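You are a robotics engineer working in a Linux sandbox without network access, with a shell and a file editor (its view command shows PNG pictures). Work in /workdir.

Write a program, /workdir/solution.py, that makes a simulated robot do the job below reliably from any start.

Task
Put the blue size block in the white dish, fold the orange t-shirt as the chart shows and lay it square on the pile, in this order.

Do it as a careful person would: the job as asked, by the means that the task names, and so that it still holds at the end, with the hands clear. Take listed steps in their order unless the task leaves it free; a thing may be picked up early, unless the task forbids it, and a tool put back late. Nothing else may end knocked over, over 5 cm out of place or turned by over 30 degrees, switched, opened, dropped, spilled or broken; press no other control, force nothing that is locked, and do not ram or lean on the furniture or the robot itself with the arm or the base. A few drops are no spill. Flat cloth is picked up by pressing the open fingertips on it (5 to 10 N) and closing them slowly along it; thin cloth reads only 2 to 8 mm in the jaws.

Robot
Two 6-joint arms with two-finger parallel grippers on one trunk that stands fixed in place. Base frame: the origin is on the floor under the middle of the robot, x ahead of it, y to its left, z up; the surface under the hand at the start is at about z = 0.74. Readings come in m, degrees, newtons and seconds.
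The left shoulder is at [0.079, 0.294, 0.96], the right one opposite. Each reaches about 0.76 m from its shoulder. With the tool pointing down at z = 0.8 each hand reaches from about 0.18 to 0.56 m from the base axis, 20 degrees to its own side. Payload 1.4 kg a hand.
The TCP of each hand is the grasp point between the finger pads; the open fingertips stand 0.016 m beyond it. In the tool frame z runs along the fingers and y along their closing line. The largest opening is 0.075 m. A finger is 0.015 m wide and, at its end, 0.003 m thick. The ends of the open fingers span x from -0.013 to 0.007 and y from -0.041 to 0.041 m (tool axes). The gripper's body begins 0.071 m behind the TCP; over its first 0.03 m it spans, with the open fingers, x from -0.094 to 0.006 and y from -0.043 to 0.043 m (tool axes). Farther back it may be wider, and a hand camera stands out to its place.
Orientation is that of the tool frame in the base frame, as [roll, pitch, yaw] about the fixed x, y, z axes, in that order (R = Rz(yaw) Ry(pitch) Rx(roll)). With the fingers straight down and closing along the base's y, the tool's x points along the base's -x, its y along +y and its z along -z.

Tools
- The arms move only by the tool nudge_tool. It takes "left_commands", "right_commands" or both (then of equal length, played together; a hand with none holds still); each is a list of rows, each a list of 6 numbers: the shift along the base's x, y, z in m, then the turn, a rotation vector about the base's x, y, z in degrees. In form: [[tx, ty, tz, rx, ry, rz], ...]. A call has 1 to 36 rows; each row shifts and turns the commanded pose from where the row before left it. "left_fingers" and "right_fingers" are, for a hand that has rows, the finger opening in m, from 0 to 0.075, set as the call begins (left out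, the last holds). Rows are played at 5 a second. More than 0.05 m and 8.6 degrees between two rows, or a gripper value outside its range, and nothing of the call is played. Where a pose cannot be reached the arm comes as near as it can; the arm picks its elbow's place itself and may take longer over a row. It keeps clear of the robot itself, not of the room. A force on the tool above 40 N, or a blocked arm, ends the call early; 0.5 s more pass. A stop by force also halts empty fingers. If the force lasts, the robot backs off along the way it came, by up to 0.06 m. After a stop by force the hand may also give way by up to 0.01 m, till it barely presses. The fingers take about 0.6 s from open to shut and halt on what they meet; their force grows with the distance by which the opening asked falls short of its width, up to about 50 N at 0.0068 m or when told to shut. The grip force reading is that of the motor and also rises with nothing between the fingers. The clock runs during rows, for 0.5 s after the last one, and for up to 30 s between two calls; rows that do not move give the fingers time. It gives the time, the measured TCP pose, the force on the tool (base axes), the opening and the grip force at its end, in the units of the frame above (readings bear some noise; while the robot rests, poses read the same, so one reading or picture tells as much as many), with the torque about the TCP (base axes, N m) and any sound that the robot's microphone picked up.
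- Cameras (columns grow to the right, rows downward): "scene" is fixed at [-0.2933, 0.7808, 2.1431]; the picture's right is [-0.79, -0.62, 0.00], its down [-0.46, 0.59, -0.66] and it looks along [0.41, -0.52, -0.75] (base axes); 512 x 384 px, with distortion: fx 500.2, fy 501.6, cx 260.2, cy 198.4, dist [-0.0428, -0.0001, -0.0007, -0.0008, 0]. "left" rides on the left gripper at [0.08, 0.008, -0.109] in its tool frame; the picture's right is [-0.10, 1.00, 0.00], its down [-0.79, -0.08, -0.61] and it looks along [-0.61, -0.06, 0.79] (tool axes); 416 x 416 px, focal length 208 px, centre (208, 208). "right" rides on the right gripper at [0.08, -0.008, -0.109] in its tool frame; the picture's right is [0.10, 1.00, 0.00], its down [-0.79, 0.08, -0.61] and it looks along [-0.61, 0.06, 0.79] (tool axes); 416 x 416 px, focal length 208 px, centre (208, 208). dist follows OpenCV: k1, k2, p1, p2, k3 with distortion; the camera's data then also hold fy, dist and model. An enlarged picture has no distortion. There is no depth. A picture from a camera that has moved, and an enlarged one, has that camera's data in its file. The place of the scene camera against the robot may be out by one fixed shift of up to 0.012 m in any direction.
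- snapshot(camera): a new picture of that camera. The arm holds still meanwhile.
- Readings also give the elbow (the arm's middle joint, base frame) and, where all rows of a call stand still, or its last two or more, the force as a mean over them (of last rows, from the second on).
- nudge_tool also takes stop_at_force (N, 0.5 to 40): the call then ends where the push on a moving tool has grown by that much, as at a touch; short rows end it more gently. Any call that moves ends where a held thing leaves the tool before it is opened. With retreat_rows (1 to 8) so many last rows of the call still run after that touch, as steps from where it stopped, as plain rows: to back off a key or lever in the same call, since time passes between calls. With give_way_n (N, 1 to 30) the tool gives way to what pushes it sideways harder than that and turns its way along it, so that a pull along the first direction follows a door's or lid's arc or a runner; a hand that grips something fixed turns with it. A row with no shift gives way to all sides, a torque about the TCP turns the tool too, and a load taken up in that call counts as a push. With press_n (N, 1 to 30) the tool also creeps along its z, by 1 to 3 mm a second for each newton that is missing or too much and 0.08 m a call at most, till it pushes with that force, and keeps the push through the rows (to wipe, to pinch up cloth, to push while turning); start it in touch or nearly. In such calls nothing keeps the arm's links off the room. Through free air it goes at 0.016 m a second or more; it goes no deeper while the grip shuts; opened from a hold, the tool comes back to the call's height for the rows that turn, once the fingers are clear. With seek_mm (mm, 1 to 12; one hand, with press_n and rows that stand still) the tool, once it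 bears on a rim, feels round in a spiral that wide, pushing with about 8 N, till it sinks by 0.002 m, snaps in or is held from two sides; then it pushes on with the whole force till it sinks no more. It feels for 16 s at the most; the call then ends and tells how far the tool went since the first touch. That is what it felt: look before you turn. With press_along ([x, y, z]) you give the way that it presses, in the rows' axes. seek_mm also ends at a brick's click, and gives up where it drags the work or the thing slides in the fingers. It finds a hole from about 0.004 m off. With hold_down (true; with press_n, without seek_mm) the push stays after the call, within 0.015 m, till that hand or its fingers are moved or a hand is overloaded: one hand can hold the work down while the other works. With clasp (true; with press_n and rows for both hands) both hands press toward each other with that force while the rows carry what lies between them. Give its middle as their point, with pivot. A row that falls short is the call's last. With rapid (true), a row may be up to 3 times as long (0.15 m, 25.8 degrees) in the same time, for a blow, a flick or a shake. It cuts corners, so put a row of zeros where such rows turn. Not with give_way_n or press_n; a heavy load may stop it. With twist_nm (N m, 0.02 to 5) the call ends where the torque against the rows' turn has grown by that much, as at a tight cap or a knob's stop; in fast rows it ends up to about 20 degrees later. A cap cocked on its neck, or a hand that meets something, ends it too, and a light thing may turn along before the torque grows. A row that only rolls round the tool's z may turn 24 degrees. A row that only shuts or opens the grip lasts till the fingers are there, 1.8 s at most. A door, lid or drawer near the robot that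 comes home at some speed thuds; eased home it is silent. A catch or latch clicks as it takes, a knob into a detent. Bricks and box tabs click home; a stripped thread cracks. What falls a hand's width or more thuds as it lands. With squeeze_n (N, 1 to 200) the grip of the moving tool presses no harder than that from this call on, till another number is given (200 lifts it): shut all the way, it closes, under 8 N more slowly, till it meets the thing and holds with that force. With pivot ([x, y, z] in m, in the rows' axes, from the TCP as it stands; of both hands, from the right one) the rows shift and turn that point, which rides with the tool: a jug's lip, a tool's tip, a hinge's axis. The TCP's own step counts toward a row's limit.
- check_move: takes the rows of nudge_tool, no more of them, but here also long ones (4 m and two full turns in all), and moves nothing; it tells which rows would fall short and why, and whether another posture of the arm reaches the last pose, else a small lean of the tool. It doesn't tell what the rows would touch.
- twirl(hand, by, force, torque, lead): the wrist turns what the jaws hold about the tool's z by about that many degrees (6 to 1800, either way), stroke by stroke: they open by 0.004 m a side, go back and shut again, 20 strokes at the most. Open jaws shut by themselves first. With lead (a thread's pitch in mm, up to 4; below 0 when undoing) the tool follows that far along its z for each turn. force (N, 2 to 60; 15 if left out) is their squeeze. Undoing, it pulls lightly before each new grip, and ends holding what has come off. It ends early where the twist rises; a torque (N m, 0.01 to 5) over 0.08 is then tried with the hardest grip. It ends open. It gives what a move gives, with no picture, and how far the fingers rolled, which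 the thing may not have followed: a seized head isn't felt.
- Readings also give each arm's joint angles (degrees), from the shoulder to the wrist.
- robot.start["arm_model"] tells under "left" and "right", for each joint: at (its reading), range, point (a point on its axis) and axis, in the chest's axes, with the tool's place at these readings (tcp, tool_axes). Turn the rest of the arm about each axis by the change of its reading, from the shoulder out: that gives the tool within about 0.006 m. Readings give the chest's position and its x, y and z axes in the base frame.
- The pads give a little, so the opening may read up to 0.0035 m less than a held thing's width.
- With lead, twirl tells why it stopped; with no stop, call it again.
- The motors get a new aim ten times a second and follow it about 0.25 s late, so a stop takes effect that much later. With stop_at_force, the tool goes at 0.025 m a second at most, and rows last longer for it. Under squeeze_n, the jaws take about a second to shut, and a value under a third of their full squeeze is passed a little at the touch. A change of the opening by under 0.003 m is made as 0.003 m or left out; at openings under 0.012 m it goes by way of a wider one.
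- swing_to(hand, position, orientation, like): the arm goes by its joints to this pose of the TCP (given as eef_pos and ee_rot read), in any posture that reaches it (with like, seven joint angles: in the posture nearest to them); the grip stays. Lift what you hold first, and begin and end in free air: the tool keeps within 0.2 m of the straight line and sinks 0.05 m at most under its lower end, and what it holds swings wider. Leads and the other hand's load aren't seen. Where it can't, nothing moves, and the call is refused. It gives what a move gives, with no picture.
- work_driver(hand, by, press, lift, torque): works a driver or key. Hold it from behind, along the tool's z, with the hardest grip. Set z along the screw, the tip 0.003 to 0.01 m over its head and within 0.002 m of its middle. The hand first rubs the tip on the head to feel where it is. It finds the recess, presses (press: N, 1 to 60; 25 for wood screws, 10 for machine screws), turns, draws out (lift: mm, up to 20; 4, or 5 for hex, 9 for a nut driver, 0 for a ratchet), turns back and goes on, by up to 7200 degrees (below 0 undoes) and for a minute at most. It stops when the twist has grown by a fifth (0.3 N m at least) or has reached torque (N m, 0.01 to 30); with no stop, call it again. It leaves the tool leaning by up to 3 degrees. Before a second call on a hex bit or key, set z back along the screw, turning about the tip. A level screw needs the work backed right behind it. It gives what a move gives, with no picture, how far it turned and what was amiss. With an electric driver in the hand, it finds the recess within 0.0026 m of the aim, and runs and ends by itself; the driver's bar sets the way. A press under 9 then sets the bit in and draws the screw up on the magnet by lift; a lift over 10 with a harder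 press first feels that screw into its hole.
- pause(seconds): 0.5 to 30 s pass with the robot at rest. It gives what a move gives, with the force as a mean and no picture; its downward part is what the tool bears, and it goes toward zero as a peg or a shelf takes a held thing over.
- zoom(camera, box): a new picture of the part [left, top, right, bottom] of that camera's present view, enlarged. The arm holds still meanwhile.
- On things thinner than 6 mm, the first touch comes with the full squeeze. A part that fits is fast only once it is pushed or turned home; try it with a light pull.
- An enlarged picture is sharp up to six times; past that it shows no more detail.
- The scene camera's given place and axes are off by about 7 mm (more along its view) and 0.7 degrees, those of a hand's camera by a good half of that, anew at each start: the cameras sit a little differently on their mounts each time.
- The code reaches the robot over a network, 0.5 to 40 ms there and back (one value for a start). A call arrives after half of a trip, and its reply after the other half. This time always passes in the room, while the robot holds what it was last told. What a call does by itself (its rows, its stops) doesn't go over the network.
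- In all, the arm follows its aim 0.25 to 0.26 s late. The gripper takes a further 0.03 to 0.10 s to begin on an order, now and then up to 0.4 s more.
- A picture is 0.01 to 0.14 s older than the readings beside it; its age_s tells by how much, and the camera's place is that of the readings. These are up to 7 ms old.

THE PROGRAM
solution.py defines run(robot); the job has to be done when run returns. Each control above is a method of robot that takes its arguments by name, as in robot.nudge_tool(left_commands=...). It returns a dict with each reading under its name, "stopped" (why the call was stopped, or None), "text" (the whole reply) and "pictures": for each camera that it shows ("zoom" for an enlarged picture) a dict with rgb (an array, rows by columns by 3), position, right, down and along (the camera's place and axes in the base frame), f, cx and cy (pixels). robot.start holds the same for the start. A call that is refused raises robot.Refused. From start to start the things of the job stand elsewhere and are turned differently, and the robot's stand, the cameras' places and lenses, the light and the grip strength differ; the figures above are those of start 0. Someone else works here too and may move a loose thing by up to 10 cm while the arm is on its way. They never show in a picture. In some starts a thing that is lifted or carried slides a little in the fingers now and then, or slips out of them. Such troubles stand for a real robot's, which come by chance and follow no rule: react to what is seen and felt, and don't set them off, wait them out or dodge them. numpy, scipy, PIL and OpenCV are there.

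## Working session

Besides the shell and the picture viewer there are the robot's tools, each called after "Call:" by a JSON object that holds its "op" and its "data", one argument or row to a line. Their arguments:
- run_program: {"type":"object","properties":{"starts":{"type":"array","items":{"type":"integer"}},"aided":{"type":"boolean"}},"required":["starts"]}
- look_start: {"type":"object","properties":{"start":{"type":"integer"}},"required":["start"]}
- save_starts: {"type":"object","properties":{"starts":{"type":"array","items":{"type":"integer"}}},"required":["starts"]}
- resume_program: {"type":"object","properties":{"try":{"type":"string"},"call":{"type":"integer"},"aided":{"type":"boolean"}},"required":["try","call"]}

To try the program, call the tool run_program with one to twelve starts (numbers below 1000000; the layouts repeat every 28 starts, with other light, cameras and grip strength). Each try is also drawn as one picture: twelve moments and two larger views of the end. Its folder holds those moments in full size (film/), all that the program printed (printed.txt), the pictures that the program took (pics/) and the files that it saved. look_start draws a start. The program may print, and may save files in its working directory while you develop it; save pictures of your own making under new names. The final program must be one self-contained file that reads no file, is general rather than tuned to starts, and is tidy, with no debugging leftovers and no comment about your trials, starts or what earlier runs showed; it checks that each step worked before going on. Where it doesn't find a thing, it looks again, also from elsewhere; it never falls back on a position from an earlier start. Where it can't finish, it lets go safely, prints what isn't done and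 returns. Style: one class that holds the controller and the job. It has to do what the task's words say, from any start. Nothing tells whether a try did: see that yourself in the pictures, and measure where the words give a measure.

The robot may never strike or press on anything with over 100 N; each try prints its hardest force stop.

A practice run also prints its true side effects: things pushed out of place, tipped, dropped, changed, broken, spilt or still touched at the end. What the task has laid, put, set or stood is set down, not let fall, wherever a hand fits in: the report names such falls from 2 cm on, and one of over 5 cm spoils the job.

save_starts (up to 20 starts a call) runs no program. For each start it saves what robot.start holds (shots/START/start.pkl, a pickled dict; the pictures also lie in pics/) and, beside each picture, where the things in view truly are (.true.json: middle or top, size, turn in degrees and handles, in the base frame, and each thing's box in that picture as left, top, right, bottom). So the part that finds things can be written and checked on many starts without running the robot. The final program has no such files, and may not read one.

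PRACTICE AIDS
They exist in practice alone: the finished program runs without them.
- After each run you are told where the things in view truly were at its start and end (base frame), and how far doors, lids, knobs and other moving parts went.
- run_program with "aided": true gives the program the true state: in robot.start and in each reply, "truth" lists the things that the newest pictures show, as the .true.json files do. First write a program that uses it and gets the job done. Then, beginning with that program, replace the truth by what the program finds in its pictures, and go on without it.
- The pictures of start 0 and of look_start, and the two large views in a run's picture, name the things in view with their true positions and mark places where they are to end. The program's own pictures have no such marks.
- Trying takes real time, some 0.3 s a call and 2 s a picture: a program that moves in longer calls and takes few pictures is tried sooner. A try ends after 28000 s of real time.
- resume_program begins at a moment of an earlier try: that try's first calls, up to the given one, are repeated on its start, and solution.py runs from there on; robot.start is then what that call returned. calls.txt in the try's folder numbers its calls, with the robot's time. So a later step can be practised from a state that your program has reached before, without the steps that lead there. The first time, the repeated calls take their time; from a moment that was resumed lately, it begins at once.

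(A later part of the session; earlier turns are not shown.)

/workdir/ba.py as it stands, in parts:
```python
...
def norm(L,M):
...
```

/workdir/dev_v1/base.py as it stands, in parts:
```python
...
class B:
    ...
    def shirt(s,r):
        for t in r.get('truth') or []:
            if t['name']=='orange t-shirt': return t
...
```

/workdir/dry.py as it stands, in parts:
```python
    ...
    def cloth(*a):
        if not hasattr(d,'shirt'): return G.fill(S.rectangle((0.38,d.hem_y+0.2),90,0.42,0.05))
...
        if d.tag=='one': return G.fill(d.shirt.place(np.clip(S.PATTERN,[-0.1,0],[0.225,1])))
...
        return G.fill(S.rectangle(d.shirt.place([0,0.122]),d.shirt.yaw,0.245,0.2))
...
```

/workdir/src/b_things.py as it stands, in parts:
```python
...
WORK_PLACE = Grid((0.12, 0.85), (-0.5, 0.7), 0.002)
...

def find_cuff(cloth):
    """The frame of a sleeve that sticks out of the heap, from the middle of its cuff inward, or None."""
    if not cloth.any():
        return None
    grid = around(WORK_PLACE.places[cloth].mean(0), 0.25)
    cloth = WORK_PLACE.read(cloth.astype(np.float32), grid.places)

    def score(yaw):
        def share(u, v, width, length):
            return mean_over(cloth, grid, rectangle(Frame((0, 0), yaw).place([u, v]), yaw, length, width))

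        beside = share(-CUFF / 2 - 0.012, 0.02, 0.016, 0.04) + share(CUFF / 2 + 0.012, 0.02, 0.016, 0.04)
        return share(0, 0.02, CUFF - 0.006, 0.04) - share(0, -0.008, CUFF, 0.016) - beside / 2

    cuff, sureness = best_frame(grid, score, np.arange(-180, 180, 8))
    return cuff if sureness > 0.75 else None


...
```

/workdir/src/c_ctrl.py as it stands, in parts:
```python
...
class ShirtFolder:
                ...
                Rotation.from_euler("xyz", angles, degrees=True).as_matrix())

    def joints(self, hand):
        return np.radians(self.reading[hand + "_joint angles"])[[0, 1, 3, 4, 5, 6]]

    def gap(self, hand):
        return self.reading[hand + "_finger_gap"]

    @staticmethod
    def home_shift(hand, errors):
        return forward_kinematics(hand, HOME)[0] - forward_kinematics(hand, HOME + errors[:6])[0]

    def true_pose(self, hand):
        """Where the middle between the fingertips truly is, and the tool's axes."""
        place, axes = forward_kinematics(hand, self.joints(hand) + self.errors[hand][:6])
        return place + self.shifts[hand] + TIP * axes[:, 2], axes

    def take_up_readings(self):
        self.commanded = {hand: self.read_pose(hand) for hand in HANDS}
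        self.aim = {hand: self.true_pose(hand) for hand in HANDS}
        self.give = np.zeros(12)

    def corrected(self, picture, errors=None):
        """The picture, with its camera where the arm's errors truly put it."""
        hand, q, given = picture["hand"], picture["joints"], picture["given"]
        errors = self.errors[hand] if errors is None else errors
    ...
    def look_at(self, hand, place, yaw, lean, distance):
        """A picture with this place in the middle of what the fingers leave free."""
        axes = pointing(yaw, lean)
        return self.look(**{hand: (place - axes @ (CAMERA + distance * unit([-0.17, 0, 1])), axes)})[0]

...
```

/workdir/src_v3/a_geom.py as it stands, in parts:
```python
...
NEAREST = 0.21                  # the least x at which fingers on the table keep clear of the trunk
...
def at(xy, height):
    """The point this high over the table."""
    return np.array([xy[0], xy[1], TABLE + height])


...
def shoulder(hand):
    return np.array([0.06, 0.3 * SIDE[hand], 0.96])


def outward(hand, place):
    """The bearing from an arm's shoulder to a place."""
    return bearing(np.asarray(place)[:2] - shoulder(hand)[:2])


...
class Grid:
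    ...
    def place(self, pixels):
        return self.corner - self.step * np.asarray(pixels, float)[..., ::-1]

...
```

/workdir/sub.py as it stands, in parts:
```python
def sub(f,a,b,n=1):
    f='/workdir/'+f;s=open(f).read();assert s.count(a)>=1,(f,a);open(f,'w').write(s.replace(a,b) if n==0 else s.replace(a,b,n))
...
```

```bash
cd /workdir && cat src/d_job.py src/e_cloth.py
```

```text
    def overview(self, x, y):
        """The cells that the shirt covers, seen from three places around (x, y)."""
        pictures = []
        for dx, dy in ((-0.19, -0.05), (0.0, 0.0), (-0.1, 0.14)):
            self.move(({"left": (at((x + dx, y + dy), 0.29), pointing(0)), "right": PARKED["right"]}, 0.25),
                      fingers={hand: WIDE for hand in HANDS if self.opening[hand] != WIDE}, rest=1)
            pictures.append(self.snap("left"))
        return find_cloth(pictures, self.pile)

    def search(self, name, finder, pictures):
        """What a finder finds in these pictures or, failing that, in new ones from all around."""
        found = finder(pictures)
        for shift in (0.0, 0.03):
            if found is None:
                found = finder(self.survey(shift))
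        if found is None:
            raise Trouble(f"the {name} was not found")
        return found

    def track(self, name, finder, look, last):
        """Where a thing is now: looks at where it was last seen, till two sightings agree."""
        for _ in range(4):
            seen = self.search(name, finder, look(last))
            if np.linalg.norm(seen.origin - last.origin) < 0.02:
                return seen
            last = seen
        raise Trouble(f"the {name} was not seen twice in one place")

    def keep_off(self, name, thing, size):
        """Keep the wrists clear of a thing, and the shirt's hem to the left of it."""
        self.obstacles[name] = (at(thing.origin, 0), thing.yaw, size * [0.5, 0.5, 1] + [0.005, 0.007, 0])
        self.hem_y = max(rectangle(thing.origin, thing.yaw, *size[:2])[:, 1].max() + 0.07, self.hem_y)

    def find_pile_in(self, pictures):
        self.pile = self.search("pile", find_pile, pictures)
        self.keep_off("pile", self.pile, PILE)

    def take_stock(self):
        """Learn the arms' errors, and find the table's edge and the pile. Returns the pictures."""
        pictures = self.survey()
        if not self.calibrate(pictures):
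            pictures += self.survey(0.03)
            if not self.calibrate(pictures):
                raise Trouble("the cameras could not be calibrated")
        pictures = [self.corrected(picture) for picture in pictures]
        self.edge = self.search("table's edge", find_table_edge, pictures)
        self.find_pile_in(pictures)
        return pictures

    # ------------------------------------------------------------ the block

    def lift_off(self, hands, opening, sweep=None, height=0.09):
        """Open the fingers, brush them out of the cloth by a sweep for each hand, and rise."""
        ends = {hand: self.aim[hand][0] + np.r_[(sweep or {}).get(hand, (0, 0)), 0] for hand in hands}
        legs = [({hand: (np.maximum(ends[hand] + rise * UP, [NEAREST, -1, 0]), self.aim[hand][1]) for hand in hands}, speed)
                for rise, speed in ((0, 0.1), (height, 0.25))]
        self.move(*legs, fingers=dict.fromkeys(hands, opening), wait=1)

    def look_around(self, thing):
        """Two pictures of a thing from the right hand."""
        return [self.look_at("right", at(thing.origin, thing.height + 0.02), outward("right", thing.origin) + aside,
                             np.interp(np.linalg.norm(thing.origin - shoulder("right")[:2]), (0.3, 0.6), (5, 35)), 0.27)
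                for aside in (20, -20)]

    def pick_block(self, block, lean):
        """Take the block by its ends. Returns the tool's axes in the block's own frame, or None."""
        def over(height):
            return {"right": (at(block.origin, block.height + height), pointing(block.yaw, lean))}

        self.move((over(0.09), 0.25), (over(0.04), 0.12), (over(0.007), 0.05), rest=1)
        self.move(fingers={"right": 0.0})
        if abs(self.gap("right") - BLOCK[1]) > 0.008:
            self.lift_off(["right"], WIDE)
            return None
        held = turn(np.radians(-block.yaw) * UP) @ self.true_pose("right")[1]
        self.move((over(0.08), 0.15))
        return held

    def put_block(self, dish, held):
        """Set the held block down in the middle of the dish."""
        def over(height):
            return {"right": (at(dish.origin, height), turn(np.radians(dish.yaw) * UP) @ held)}

        self.move((over(0.1), 0.2), (over(0.045), 0.12), rest=1)
        self.move((over(0.008), 0.03), rest=1)
        self.move((over(0.11), 0.15), fingers={"right": WIDE}, wait=3)

    def block_in(self, pictures):
        return find_block(pictures, self.pile)

    def move_block(self, pictures):
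        self.park("left")
        dish, block = self.search("dish", find_dish, pictures), self.search("block", self.block_in, pictures)
        for _ in range(5):
            block = self.track("block", self.block_in, self.look_around, block)
            there = self.level_tools(right=(at(dish.origin, 0.01), pointing(dish.yaw)))["right"]
            held = self.pick_block(block, min(np.degrees(np.arccos(-there[2, 2])), 35))
            if held is None:
                continue
            dish = self.track("dish", find_dish, self.look_around, dish)
            if self.gap("right") > BLOCK[0] / 2:
                self.put_block(dish, held)
            else:
                self.lift_off(["right"], WIDE, height=0.02)
            pictures = self.look_around(dish)
            dish, block = self.search("dish", find_dish, pictures), self.search("block", self.block_in, pictures)
            if block.height < PILE[2] and (np.abs(dish.uv(block.origin)) < (DISH - BLOCK)[1::-1] / 2).all():
                self.keep_off("dish", dish, DISH)
                return
        raise Trouble("the block is not in the dish")

    # ------------------------------------------------------------ handling cloth

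    def pinch(self, spots, opening, depth):
        """Press the open fingertips on the cloth at {hand: (place, axes)} and close them. Returns the tools' axes."""
        tools = self.level_tools(**{hand: (at(xy, 0), axes) for hand, (xy, axes) in spots.items()})

        def over(height):
            return {hand: (at(spots[hand][0], height), tools[hand]) for hand in spots}

        self.move((over(0.07), 0.25), (over(0.022), 0.15), (over(-0.007), 0.03), fingers=dict.fromkeys(spots, opening))
        touch = {hand: self.true_pose(hand)[0][2] for hand in spots}
        pressed = {hand: (np.r_[spots[hand][0], touch[hand] - depth], tools[hand]) for hand in spots}
        if depth < 0.005:
            self.move((over(0.015), 0.1), (pressed, 0.03))
        if self.move((pressed, 0.05), fingers=dict.fromkeys(spots, 0.0), rest=2):
            self.move(fingers=dict.fromkeys(spots, 0.0), rest=2)
        return tools

    def holds(self, *hands):
        return all(self.gap(hand) > 0.0012 for hand in hands)


    def carry(self, *legs, rest=0):
        """A move of hands that hold cloth, and must still hold it afterwards."""
        stopped = self.move(*legs, rest=rest)
        if not self.holds(*[hand for hand in HANDS if self.opening[hand] == 0]):
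            raise Trouble("the shirt slipped out of the fingers")
        if stopped:
            raise Trouble(f"a move with the shirt was stopped: {stopped}")

    def take(self, find_spots, opening, depth=0.007, thickness=(0.0012, 0.02)):
        """Pinch the cloth at the spots that a look finds, till each hand holds this much of it. Returns the tools' axes."""
        for attempt in range(5):
            spots = find_spots()
            tools = self.pinch(spots, opening, depth)
            gaps = [self.gap(hand) for hand in spots]
            least, most = thickness if attempt < 2 else (0.0012, thickness[1] + 0.0003)
            if least < min(gaps) and max(gaps) < most:
                return tools
            self.lift_off(spots, opening)
            opening += 0.003 if max(gaps) < most else -0.003
        raise Trouble("the shirt could not be pinched")

    # ------------------------------------------------------------ spreading

    def cuff_in(self, pictures):
        return find_cuff(find_cloth(pictures, self.pile))

    def sleeve_spot(self):
        def look(cuff):
            return [self.look_at("left", at((max(cuff.origin[0], 0.2), cuff.origin[1]), 0), cuff.yaw, -10, 0.3)]

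        self.cuff = self.track("sleeve", self.cuff_in, look, self.cuff)
        return {"left": (self.cuff.place([-0.026, 0.03]), pointing(self.cuff.yaw))}

    def hem_spot(self):
        """The corner of the shirt that trails farthest from the left hand."""
        for dy in (0.04, 0.15):
            cloth = find_cloth(self.look_around(Frame((self.aim["left"][0][0] - 0.05, self.hem_y + dy), 0)), self.pile)
            if cloth.any():
                tip = find_tip(cloth, -95)
                return {"right": (tip.place([0, 0.01]), pointing(np.clip(tip.yaw, 50, 100)))}
        raise Trouble("the shirt's hem was not found")

    def shake_out(self):
        """Hang the shirt from a sleeve, draw it out on the table, and take the hem corner that trails."""
        self.park("right")
        self.take(self.sleeve_spot, 0.035)
        x, y = max(0.38, self.edge + 0.14), self.hem_y - 0.1

        def left(dy, height):
            return {"left": (at((x, y + dy), height), pointing(0))}, 0.25

        self.carry(({"left": (at(self.aim["left"][0], 0.135), pointing(0))}, 0.25), left(0.1, 0.535), left(0, 0.595), rest=2)
        self.carry(left(0.1, 0.515), left(0.22, 0.465), left(0.36, 0.365), left(0.575, 0.185))
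        self.take(self.hem_spot, 0.048, thickness=(0.0022, 0.02))

    def lay_out(self):
        """Hang the shirt between the sleeve and the hem corner, and lay it down doubled along that diagonal."""
        def both(place, yaw, span, height):
            return {"right": (at(place, height), pointing(50)),
                    "left": (at(place + span * heading(yaw), height), pointing(yaw - 70))}

        end = np.array([np.interp(self.edge, (0.17, 0.27), (0.34, 0.395)),
                        self.hem_y + np.interp(self.hem_y, (0.07, 0.13), (0.055, 0.015))])
        start = np.array([max(end[0] - 0.14, 0.2), end[1] + 0.15])
        self.carry((both(np.array([0.33, end[1] + 0.02]), 88, 0.42, 0.265), 0.25),
                   (both(np.array([0.28, end[1] + 0.04]), 88, 0.545, 0.4), 0.2))
        span = np.linalg.norm(self.true_pose("left")[0] - self.true_pose("right")[0]) - 0.005
        self.carry((both(start, 88, span, 0.4), 0.2), (both(start, 88, span, 0.335), 0.15), rest=1)
        self.carry(*[(both(start + share * (end - start), 88 - 40 * share, span, height), 0.25)
                     for share, height in ((0.2, 0.285), (0.5, 0.205), (0.8, 0.095), (1, 0.02))])
        self.lift_off(["left"], WIDE, height=0.12)

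    def flap_spot(self):
        guess = Frame(self.aim["right"][0][:2] + [-0.013, 0.315], 0)
        corner = find_flap_corner(self.look(left=(at(guess.origin + [0.01, 0], 0.13), pointing(0))), guess)
        return {"left": (corner.place([0.016, 0.019]), pointing(-42))}

    def open_flap(self):
        """Take the hem corner that lies folded over the diagonal, turn it over, and draw the shirt flat by both corners."""
        near, near_tool = self.aim["right"]
        tools = dict(self.take(self.flap_spot, 0.028, depth=0.003, thickness=(0.0012, 0.00355)), right=near_tool)
        x = min(0.49, self.edge + 0.29)
        self.shirt = Frame((x, self.hem_y - 0.015), bearing([near[0] + 0.14 - x, 0.4]))
        corners = {"left": self.shirt.place([0.132, 0.043]), "right": self.shirt.place([-0.148, 0.022])}
        starts = {hand: self.aim[hand][0][:2] for hand in HANDS}

        def both(share, height, drawn):
            goals = {"left": corners["left"] + [0, 0.05 * (1 - drawn)], "right": corners["right"]}
            shares = {"left": share, "right": drawn}
            return {hand: (at(starts[hand] + shares[hand] * (goals[hand] - starts[hand]), height if hand == "left" else 0.015),
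                           tools[hand]) for hand in HANDS}, 0.15

        self.carry(both(0.08, 0.06, 0), both(0.45, 0.11, 0), both(0.8, 0.07, 0), both(1, 0.03, 0.2), both(1, 0.014, 1))
        self.lift_off(HANDS, 0.04, dict.fromkeys(HANDS, -0.03 * self.shirt.axes[1]), height=0.12)

    def look_at_shirt(self, middle):
        """The cells that the shirt covers; its middle is expected at this (u, v)."""
        for shift in (0.0, 0.08):
            cloth = self.overview(*self.shirt.place(middle) + shift)
            if area(cloth) > 0.03:
                return cloth
        raise Trouble("the shirt was not seen where it was laid")

    def diagonal_spots(self):
        cloth = self.look_at_shirt([0, 0.24])
        sleeve, hem = find_tip(cloth, 40).place([0, 0.012]), find_tip(cloth, -135).place([0, 0.012])
        return {"left": (sleeve, pointing(outward("left", sleeve), 25)), "right": (hem, pointing(50))}

    def spread(self):
        """Spread the shirt face down, with its hem toward the pile."""
        self.shake_out()
        for attempt in range(3):
            if attempt:
                self.take(self.diagonal_spots, 0.055)
            self.lay_out()
            self.open_flap()
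            if area(self.look_at_shirt([0, 0.24])) > 0.75 * cv2.contourArea(PATTERN.astype(np.float32)):
                return
        raise Trouble("the shirt could not be spread")

    # ------------------------------------------------------------ folding

    def take_side(self, side):
        """Pinch hem corner and sleeve tip on the near (-1) or far (1) side. Returns their (u, v) and the tools' axes."""
        tips = {}

        def find_spots():
            cloth = self.look_at_shirt([0.01 + 0.02 * side, 0.24])
            outline = WORK_PLACE.outline(cloth)[::2]
            self.shirt = fit_pattern(outline[self.shirt.uv(outline)[:, 0] > (-0.06 if side > 0 else -1)], self.shirt)
            uv = self.shirt.uv(WORK_PLACE.places[cloth])
            hem, sleeve = uv[uv[:, 1] < 0.1], uv[uv[:, 1] > 0.2]
            if min(len(hem), len(sleeve)) == 0:
                raise Trouble("the shirt does not lie spread")
            tips.update(right=hem[(hem @ [side, -0.7]).argmax()], left=sleeve[(sleeve @ [side, 0.2]).argmax()])
            if side > 0:
                spots = {"right": self.shirt.place(tips["right"] + [-0.011, 0.012]),
                         "left": self.shirt.place(tips["left"] + [-0.011, -0.007])}
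                return {hand: (spots[hand], pointing(outward(hand, spots[hand]), 25)) for hand in HANDS}
            tips["left"][0] += max(self.edge + 0.016 - self.shirt.place(tips["left"])[0], NEAREST - 0.015 - self.shirt.place(tips["left"])[0], 0)
            spots = {"right": self.shirt.place(tips["right"] + [0.013, 0.014]), "left": self.shirt.place(tips["left"] + [0.015, 0])}
            return {hand: (spots[hand], pointing(self.shirt.yaw - 90 - 90 * SIDE[hand])) for hand in HANDS}

        return tips, self.take(find_spots, {"left": 0.056, "right": 0.046} if side > 0 else 0.044)

    def turn_side_over(self, side, lands, tools):
        """Swing the held side over, to these (u, v), and let go."""
        starts = {hand: self.shirt.uv(self.aim[hand][0]) for hand in HANDS}

        def swung(hand, share):
            way = lands[hand] - starts[hand]
            height = 0.002 + 0.012 * share + 0.35 * abs(way[0]) * np.sin(np.pi * share)
            lean = 35 * share if hand == "left" and side < 0 else 0
            return (at(self.shirt.place(starts[hand] + way * (1 - np.cos(np.pi * share)) / 2), height),
                    leaning(self.shirt.yaw + 90, lean) @ tools[hand])

        self.carry(*[({hand: swung(hand, share) for hand in HANDS}, 0.2) for share in np.arange(1, 7) / 6])
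        self.lift_off(HANDS, 0.03, {"right": -side * 0.025 * self.shirt.axes[0]})

    def fold_near_side(self):
        """Draw the shirt within reach of both hands by its near side, and fold that in."""
        tips, tools = self.take_side(-1)
        hem_u, hem_v = np.clip(tips["right"], (-0.175, -0.01), (-0.14, 0.05)) + [0.028, 0.014]
        sleeve_u, sleeve_v = np.clip(tips["left"], (-0.26, 0.33), (-0.19, 0.38)) + [0.016, 0]
        self.shirt = Frame((0.415 - 0.13 * self.hem_y, self.hem_y - 0.015), 86 - 10 * self.hem_y)
        grips = {"right": (hem_u, hem_v), "left": (sleeve_u, sleeve_v)}
        self.carry(({hand: (at(self.aim[hand][0], 0.014), tools[hand]) for hand in HANDS}, 0.1),
                   ({hand: (at(self.shirt.place(grips[hand]), 0.014), tools[hand]) for hand in HANDS}, 0.15))
        self.turn_side_over(-1, {"right": (-0.16 - hem_u, hem_v), "left": (-0.212 - sleeve_u, sleeve_v - 0.008)}, tools)

    def fold_far_side(self):
        """Fold the far side in, so far that the shirt gets as wide as the pile, and a little narrower at the hem."""
        tips, tools = self.take_side(1)
        self.turn_side_over(1, {"right": (0.22 - tips["right"][0], tips["right"][1] + 0.025),
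                                "left": (0.262 - tips["left"][0], tips["left"][1] - 0.007)}, tools)

    def corner_spot(self, hand, axes):
        """Where a hand pinches its corner of the folded shirt's lower end."""
        side = SIDE[hand]
        place = self.shirt.place([0.055 * side, 0.035])
        picture = self.look_at(hand, at(place, 0), -20 if hand == "left" else 40, self.lean_for(hand, place) - 8, 0.28)
        u, v = self.shirt.uv(WORK_PLACE.places[find_cloth([picture], self.pile, 0.008)]).T
        across = np.clip(np.median(extent(side * u, v, [0.03, 0.04, 0.05])[1]) - 0.022, 0.045, 0.085)
        end = np.clip(np.median(extent(v, side * u, across + np.array([-0.006, 0, 0.006]))[0]), -0.03, 0.03)
        return {hand: (self.shirt.place([side * across, end + 0.015]), axes)}

    def take_end(self, middle, left_yaw, thickness):
        """Take the folded shirt by the corners of its lower end. Returns its length, the hands' (u, v) and axes."""
        self.shirt, width, length = fit_band(WORK_PLACE.places[self.look_at_shirt([0.01, middle])], self.shirt.yaw)
        yaw = self.shirt.yaw
        axes = {"left": leaning(yaw, 8) @ pointing(yaw - 90 + left_yaw), "right": leaning(yaw, 10) @ pointing(yaw - 85, 15)}
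        tools = self.take(lambda: self.corner_spot("left", axes["left"]), 0.048, 0.009, (thickness, 0.02))
        self.carry(({"left": (at(self.aim["left"][0], 0.016), leaning(yaw, -50) @ tools["left"])}, 0.1))
        tools.update(self.take(lambda: self.corner_spot("right", axes["right"]), 0.048, 0.009, (thickness, 0.02)))
        tools = {"left": leaning(yaw, -33) @ tools["left"], "right": leaning(yaw, 15) @ tools["right"]}
        return length, {hand: self.shirt.uv(self.aim[hand][0])[0] + 0.002 * SIDE[hand] for hand in HANDS}, tools

    def fold_in_half(self):
        """Lift the hem, draw the shirt toward the pile by it, and lay it up to the collar."""
        length, across, tools = self.take_end(0.24, -5, 0.003)
        strip = self.shirt

        def both(v, height):
            return {hand: (at(strip.place([across[hand], v]), height), tools[hand]) for hand in HANDS}, 0.15

        crease = max(self.hem_y - 0.035, 0.0) - strip.origin[1]
        self.carry(both(-0.02, 0.075), both(crease - 0.145, 0.175), rest=1)
        crease = self.collar_of(strip, crease + 0.244) - 0.244
        way = length - 0.289
        self.carry(both(crease - 0.02, 0.175), both(crease + 0.45 * way, 0.145), both(crease + 0.8 * way, 0.075),
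                   both(crease + way, 0.028))
        self.lift_off(HANDS, 0.02, dict.fromkeys(HANDS, 0.05 * strip.axes[1]))
        self.shirt = Frame(strip.place([0, crease]), strip.yaw)

    def collar_of(self, strip, expected):
        """How far along the strip its collar ends: as the right hand sees it, unless the hanging part hides it."""
        u, v = strip.uv(WORK_PLACE.places[find_cloth([self.snap("right")], self.pile, 0.008)]).T
        seen = v[np.abs(u) < 0.08].max(initial=-1)
        return seen if abs(seen - expected) < 0.025 else expected

    def look_at_pile(self):
        return [self.look(right=(at(self.pile.origin + shift, 0.29), pointing(yaw)), left=PARKED["left"])[0]
                for shift, yaw in (((0.0, 0.0), 0), ((-0.1, 0.08), 0), ((-0.06, -0.08), 15))]

    def stack(self):
        """Lift the folded shirt by its crease, turn it, and lay it face up on the pile, collar first."""
        self.find_pile_in(self.look_at_pile())
        length, across, tools = self.take_end(0.16, -15, 0.0038)
        packet, goal = self.shirt, Frame(self.pile.place([0, -length / 2]), self.pile.yaw)
        last = {"left": pointing(goal.yaw + 50), "right": pointing(goal.yaw + 80, 25)}

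        def both(v, height):
            return {hand: (at(packet.place([across[hand], v]), height), tools[hand]) for hand in HANDS}, 0.15

        def turned(share):
            middle = packet.origin * (1 - share) + goal.place([0, 0.29]) * share
            line = heading((packet.yaw - 90) * (1 - share) + (goal.yaw + 90) * share)
            return {hand: (at(middle + across[hand] * line, 0.29), self.between((middle, tools[hand]), (middle, last[hand]), share)[1])
                    for hand in HANDS}, 0.15

        def over_pile(v, height):
            return {hand: (at(goal.place([-across[hand], v]), height), last[hand]) for hand in HANDS}, 0.1

        self.carry(both(0.02, 0.085), both(0.025, 0.185), both(0.0, 0.29))
        self.carry(*[turned(share) for share in (0.25, 0.5, 0.75, 1)], rest=3)
        self.carry(over_pile(0.275, 0.24), over_pile(0.21, 0.2), over_pile(0.155, 0.155), over_pile(0.1, 0.1),
                   over_pile(0.053, 0.066))
        self.lift_off(HANDS, 0.02, dict.fromkeys(HANDS, -0.04 * goal.axes[1]))

    def work(self):
        pictures = self.take_stock()
        self.move_block(pictures)
        self.cuff = self.search("sleeve", self.cuff_in, pictures)
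        for step in (self.spread, self.fold_near_side, self.fold_far_side, self.fold_in_half, self.stack):
            step()
        self.look_at_pile()
```

```bash
cd /workdir && cat dev/dev.py dev/common.py dev/e19.py dry.py; cat lg.sh
```

```text
# ======================================================== development only
import pickle, time, base64
STATES=b''
np.set_printoptions(precision=3,suppress=True,linewidth=220)
class Spy:
    def __init__(s,robot): s.r=robot; s.start=robot.start; s.Refused=robot.Refused; s.n=0; s.truth={}; s.take(robot.start)
    def take(s,r):
        for t in r.get('truth') or []:
            if t['name']=='folded orange t-shirt':
                s.truth['pile' if t['centre'][2]>0.76 else 'pile0']=t
            else: s.truth[t['name']+('_top' if 'top' in t else '')]=t
    def __getattr__(s,k):
        f=getattr(s.r,k)
        def g(**kw):
            s.n+=1; r=f(**kw); s.take(r); return r
        return g
class Dev(ShirtFolder):
    def __init__(s,robot):
        s.lines=[]; s.pics=[]; s.t0=time.time(); s.tag=''
        s.states={}
        super().__init__(Spy(robot))
        s.resumed=False
        for st in (pickle.loads(base64.b64decode(STATES)) if STATES else []):
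            if robot.start['time']>0 and np.linalg.norm(st['pos']-np.r_[robot.start['left_eef_pos'],robot.start['right_eef_pos']])<0.006 and abs(st['time']-robot.start['time'])<3:
                s.__dict__.update({k:Frame(*v[1:]) if isinstance(v,tuple) and isinstance(v[0],str) else v for k,v in st['state'].items()});s.robot.truth={**st['truth'],**s.robot.truth};s.robot.n=st['n'];s.resumed=True
                if 'give' not in st['state']: s.shifts={h:s.home_shift(h,s.errors[h]) for h in HANDS};s.aim={h:s.true_pose(h) for h in HANDS}
        assert s.resumed or robot.start['time']==0
    def mark(s):
        s.states[s.robot.n]=pickle.loads(pickle.dumps(dict(state=s.state(),truth=s.robot.truth,n=s.robot.n,time=s.reading['time'],pos=np.r_[s.reading['left_eef_pos'],s.reading['right_eef_pos']])))
    def say(s,*a):
        s.lines.append(' '.join(map(str,a))); open('log.txt','w').write('\n'.join(s.lines)+'\n')
    def move(s,*legs,**kw):
        r=super().move(*legs,**kw)
        s.say(f"#{s.robot.n} t{s.reading['time']:.1f} rt{time.time()-s.t0:.0f} {s.tag}",*[f"| {h[0]} {s.true_pose(h)[0]} e{((s.read_pose(h)[0]-s.commanded[h][0])*1000).round().astype(int)} gap{s.gap(h)*1000:.1f} {s.angles(h)}" for h in HANDS],r or '',*[l for l in s.reading['text'].split('\n') if not any(k in l for k in ('mean force','_eef','_ee_','_wrist','_finger_','_grip_','_joint','_elbow','chest','time:','joints allow','stops so','truth'))][:3])
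        s.mark()
        return r
    def angles(s,h):
        R=s.true_pose(h)[1];y=R[:,1];yaw=bearing(y)-90
        return f" y{wrap(yaw):.0f} l{np.degrees(np.arctan2(R[:2,2]@heading(yaw),-R[2,2])):.0f} t{np.degrees(np.arcsin(y[2])):.0f}"+(f" OFF{off*1000:.0f}" if (off:=np.linalg.norm(s.commanded[h][0]+TIP*s.commanded[h][1][:,2]-forward_kinematics(h,inverse_kinematics(h,s.aim[h][0]-TIP*R[:,2]-s.shifts[h],R)[0]-s.errors[h][:6])[0]-TIP*s.commanded[h][1][:,2]))>0.004 else '')
    def snap(s,hand):
        p=super().snap(hand); s.keep(p); return p
    def keep(s,p):
        q={k:v for k,v in p.items() if k!='given'}
        if 'given' in p: q['given']={k:v for k,v in p['given'].items() if k!='rgb'}
        q.update(tag=s.tag,call=s.robot.n,truth=dict(s.robot.truth),errors=dict(s.errors)); s.pics.append(q); s.mark()
    def scene(s):
        s.keep(dict(s.robot.snapshot(camera='scene')['pictures']['scene'],hand='scene'))
        if 'orange t-shirt' in s.robot.truth: s.say('   ',s.tag,'truth',s.corners().round(3).tolist(),s.robot.truth['orange t-shirt'].get('lies_open'))
    def corners(s):
        t=s.robot.truth['orange t-shirt']; return np.array(t['own_corners']+[t['neck']])
    def save(s): pickle.dump(s.pics,open('pics.pkl','wb')); pickle.dump(s.states,open('states.pkl','wb'))
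    def state(s): return {k:(('Frame',v.origin,v.yaw,v.height) if isinstance(v,Frame) else v) for k,v in s.__dict__.items() if k not in("robot","reading","lines","pics","t0","states","resumed","pictures","cloth")}
def run(robot):
    d=Exp(robot)
    try: d.go()
    except Exception:
        import traceback; d.say(traceback.format_exc()); print(traceback.format_exc().strip().split('\n')[-1][:150])
    finally: d.save()
def tagged(name,tag):
    def f(s,*a,**k):
        old=s.tag;s.tag=tag(s,*a) if callable(tag) else tag
        try: return getattr(super(Com,s),name)(*a,**k)
        finally: s.tag=old;s.mark()
    return f
class Com(Dev):
    take_stock=tagged('take_stock','survey');move_block=tagged('move_block','block');pick_block=tagged('pick_block','pick');put_block=tagged('put_block','put')
    sleeve_spot=tagged('sleeve_spot','S1');hem_spot=tagged('hem_spot','tip');shake_out=tagged('shake_out','shake');open_flap=tagged('open_flap','H1')
    lay_out=tagged('lay_out','lay_out');spread=tagged('spread','spread');diagonal_spots=tagged('diagonal_spots','diag')
    fold_near_side=tagged('fold_near_side','flat');fold_far_side=tagged('fold_far_side','one')
    fold_in_half=tagged('fold_in_half','strip');stack=tagged('stack','packet');corner_spot=tagged('corner_spot',lambda s,h,*a:s.tag+h[0].upper())
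    def look_at_pile(s):
        old=s.tag;s.tag='pile' if old=='packet' else 'done'
        P=super().look_at_pile();s.scene();s.tag=old;return P
    def overview(s,x,y):
        c=super().overview(x,y);s.tell();s.say('AREA',s.tag,round(area(c),3));return c
    def tell(s):
        if 'orange t-shirt' in s.robot.truth: s.say('   ',s.tag,'truth',s.corners().round(3).tolist(),s.robot.truth['orange t-shirt'].get('lies_open'),s.robot.truth['orange t-shirt']['top_z'])
    def pinch(s,spots,*a):
        r=super().pinch(spots,*a);s.say('PINCH',s.tag,np.array(a),*[f"{h[0]} {s.gap(h)*1000:.1f}{s.angles(h)} F{np.linalg.norm(s.reading[h+'_wrist_force']):.0f}" for h in spots]);return r
    def take_side(s,*a):
        r=super().take_side(*a);s.say('TIPS',s.tag,s.shirt.origin,round(s.shirt.yaw,1),*r[0].values());return r
    def turn_side_over(s,side,lands,tools):
        s.say('LANDS',*[np.array(v) for v in lands.values()]);super().turn_side_over(side,lands,tools)
    def take_end(s,*a):
        r=super().take_end(*a);s.say('END',s.shirt.origin,round(s.shirt.yaw,1),round(r[0],3),np.array(list(r[1].values())));return r
    def collar_of(s,F,e):
        old=s.tag;s.tag='collar';v=super().collar_of(F,e);s.scene();s.tag=old
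        s.say('COLLAR',np.array([e,v]),'truth',round(F.uv(s.corners()[4])[1]+0.011,3) if 'orange t-shirt' in s.robot.truth else None);return v
    def play(s,poses,fingers):
        r=super().play(poses,fingers)
        if r: s.say('STOP',s.tag,r[:110])
        return r
    def zoom(s,point,size=0.12):
        p=s.robot.snapshot(camera='scene')['pictures']['scene'];c=project(p,point);r=size*p['f']/np.linalg.norm(np.array(p['position'])-point)
        c=np.clip(c,[r*4/3,r],[511-r*4/3,383-r]);box=[int(c[0]-r*4/3),int(c[1]-r),int(c[0]+r*4/3),int(c[1]+r)]
        s.keep(dict(s.robot.zoom(camera='scene',box=box)['pictures']['zoom'],hand='zoom'))
    def number(s):
        t=s.robot.start.get('truth') or [];c=[x['centre'] for x in t if x['name']=='blue size block']
        return {(284,-52):0,(288,-155):1,(420,-168):2,(323,-114):3,(293,-258):4,(279,-148):5,(356,-117):6,(348,-192):7,(314,-212):8,(365,-237):9,(336,-214):10,(427,-51):18}.get((round(c[0][0]*1000),round(c[0][1]*1000)) if c else 0,-1)
class Exp(Com):
    spoil=True
    def open_flap(s):
        s.tag='laid';s.look(left=(at(s.aim['right'][0][:2]+[0.05,0.33],0.29),pointing(0)))
        s.tell();s.tag='spread';super().open_flap()
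    def take(s,f,opening,*a,**k):
        if s.tag=='H1' and s.spoil and s.number() in (8,):
            s.spoil=False;return super().take(f,0.045,0.008)
        return super().take(f,opening,*a,**k)
    def lift_off(s,*a,**k):
        if s.tag=='packet' and len(a)>2: s.tag='lay';s.zoom(at(s.pile.origin,0.06),0.17);s.tag='packet'
        super().lift_off(*a,**k)
    def go(s):
        s.work();s.tag='end';s.move(({'right':(at((0.22,-0.3),0.36),pointing(0)),'left':(at((0.3,0.45),0.2),pointing(30))},0.25));s.zoom(at(s.pile.origin,0.05),0.15);s.tell()
import sys,os,time,re;sys.path.insert(0,'/workdir')
from fake import *
import lib
os.chdir('/tmp');S.Dev.scene=S.Com.tell=lambda s:None;S.Dev.snap=lambda s,h:None;S.Com.zoom=lambda *a:None
G=S.WORK_PLACE
for st in map(int,sys.argv[1:]):
    f=F(st);T=lib.survey([d for d in lib.SURVEYS if d.endswith(f'start{st}')][0])[1];d=S.Exp(f);t=time.time()
    fr=lambda k,o:S.Frame(T[k]['centre'][:2],S.wrap(T[k]['yaw']+o,180));edge=max(0.157,float(np.round((T['pile']['centre'][0]-0.21)/0.05)*0.05+0.02))
    S.Dev.calibrate=lambda s,P:True;S.Dev.corrected=lambda s,p:p;S.find_table_edge=lambda P:edge;S.find_pile=lambda P:fr('pile',90);S.find_dish=lambda *a:fr('white dish',90)
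    S.find_block=lambda *a:fr('white dish',90) if any('put' in l for l in d.lines) else S.Frame(fr('blue size block',90).origin,fr('blue size block',90).yaw,0.041)
    S.find_cuff=lambda c:S.Frame(np.array(T['orange t-shirt']['own_corners'][3][:2])+[-0.03,-0.04],-20)
    S.Dev.gap=lambda s,h:0.06 if d.tag in('pick','put','block') else 0.003 if d.tag=='H1' else 0.004
    xc=0.48
    def cloth(*a):
        if not hasattr(d,'shirt'): return G.fill(S.rectangle((0.38,d.hem_y+0.2),90,0.42,0.05))
        if d.tag in('laid','flat','spread'): return G.fill(d.shirt.place(S.PATTERN))
        if d.tag=='one': return G.fill(d.shirt.place(np.clip(S.PATTERN,[-0.1,0],[0.225,1])))
        if d.tag.startswith('strip'): return G.fill(S.rectangle(d.shirt.place([0,0.24]),d.shirt.yaw,0.48,0.19))
        return G.fill(S.rectangle(d.shirt.place([0,0.122]),d.shirt.yaw,0.245,0.2))
    S.find_cloth=cloth;S.Exp.collar_of=lambda s,F,e:e
    S.find_flap_corner=lambda P,g:g
    d.go();d.save();print(st,round(time.time()-t),round(f.t),'edge',edge,'hem',round(d.hem_y,3))
    for l in d.lines:
        m=re.search(r'CL n\d+ (-?\d+)/(-?\d+)/(-?\d+)',l)
        if os.environ.get('V') and re.search(os.environ['V'],l) or 'OFF' in l or m and (min(map(int,m.groups()))<6 or int(m[1])<16): print(re.sub(r' e\[.*?\] gap\S*|rt\d+ ','',l))
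#!/bin/sh
# lg.sh run_start regex [hand]
case "$3" in l) F='s/\| r \[[^]]*\] e\[[^]]*\] gap\S*  y\S* l\S* t\S*//';; r) F='s/\| l \[[^]]*\] e\[[^]]*\] gap\S*  y\S* l\S* t\S*//';; *) F='';; esac
echo "== $1"; grep -E "$2" /workdir/runs/$1/log.txt | sed -E "s/ t[0-9.]+ rt[0-9]+//; $F; s/ +/ /g; s/\b0\././g" | cut -c1-${W:-200}
```

```bash
cd /workdir && cat > /tmp/p.py <<'EOF'
import sys;sys.path.insert(0,'/workdir')
from sub import *
sub('src/d_job.py','''    def look_around(self, thing):
        """Two pictures of a thing from the right hand."""
        return [self.look_at("right", at(thing.origin, thing.height + 0.02), outward("right", thing.origin) + aside,
                             np.interp(np.linalg.norm(thing.origin - shoulder("right")[:2]), (0.3, 0.6), (5, 35)), 0.27)
                for aside in (20, -20)]
''','''    @staticmethod
    def lean_for(hand, place):
        """How far a hand leans outward to look at a place."""
        return np.interp(np.linalg.norm(place - shoulder(hand)[:2]), (0.3, 0.6), (5, 35))

    def look_around(self, thing):
        """Two pictures of a thing from the right hand."""
        return [self.look_at("right", at(thing.origin, thing.height + 0.02), outward("right", thing.origin) + aside,
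                             self.lean_for("right", thing.origin), 0.27) for aside in (20, -20)]
''')
sub('src/b_things.py','def find_cuff(cloth):','''def area(cloth):
    return cloth.sum() * WORK_PLACE.step ** 2


def find_cuff(cloth):''')
sub('src/e_cloth.py','{"left": 0.056, "right": 0.046} if side > 0','0.054 if side > 0')
sub('src/e_cloth.py','[-0.011, 0.012]','[-0.008, 0.01]')
sub('src/e_cloth.py','''tips["left"][0] += max(self.edge + 0.016 - self.shirt.place(tips["left"])[0], NEAREST - 0.015 - self.shirt.place(tips["left"])[0], 0)''','''tips["left"][0] += max(max(self.edge + 0.016, NEAREST - 0.015) - self.shirt.place(tips["left"])[0], 0)''')
EOF
python3 /tmp/p.py && ./mk.sh e19 && timeout 550 python3 dry.py 7 18 5
```

```text
7 9 203 edge 0.17 hem 0.0
#32 t68.2 lay_out | l [0.299 0.64  1.14 ]  y38 l34 t11 | r [0.28  0.095 1.14 ]  y46 l36 t29  CL n23 176/122/-3
18 12 209 edge 0.27 hem 0.132
5 6 204 edge 0.157 hem 0.022
```

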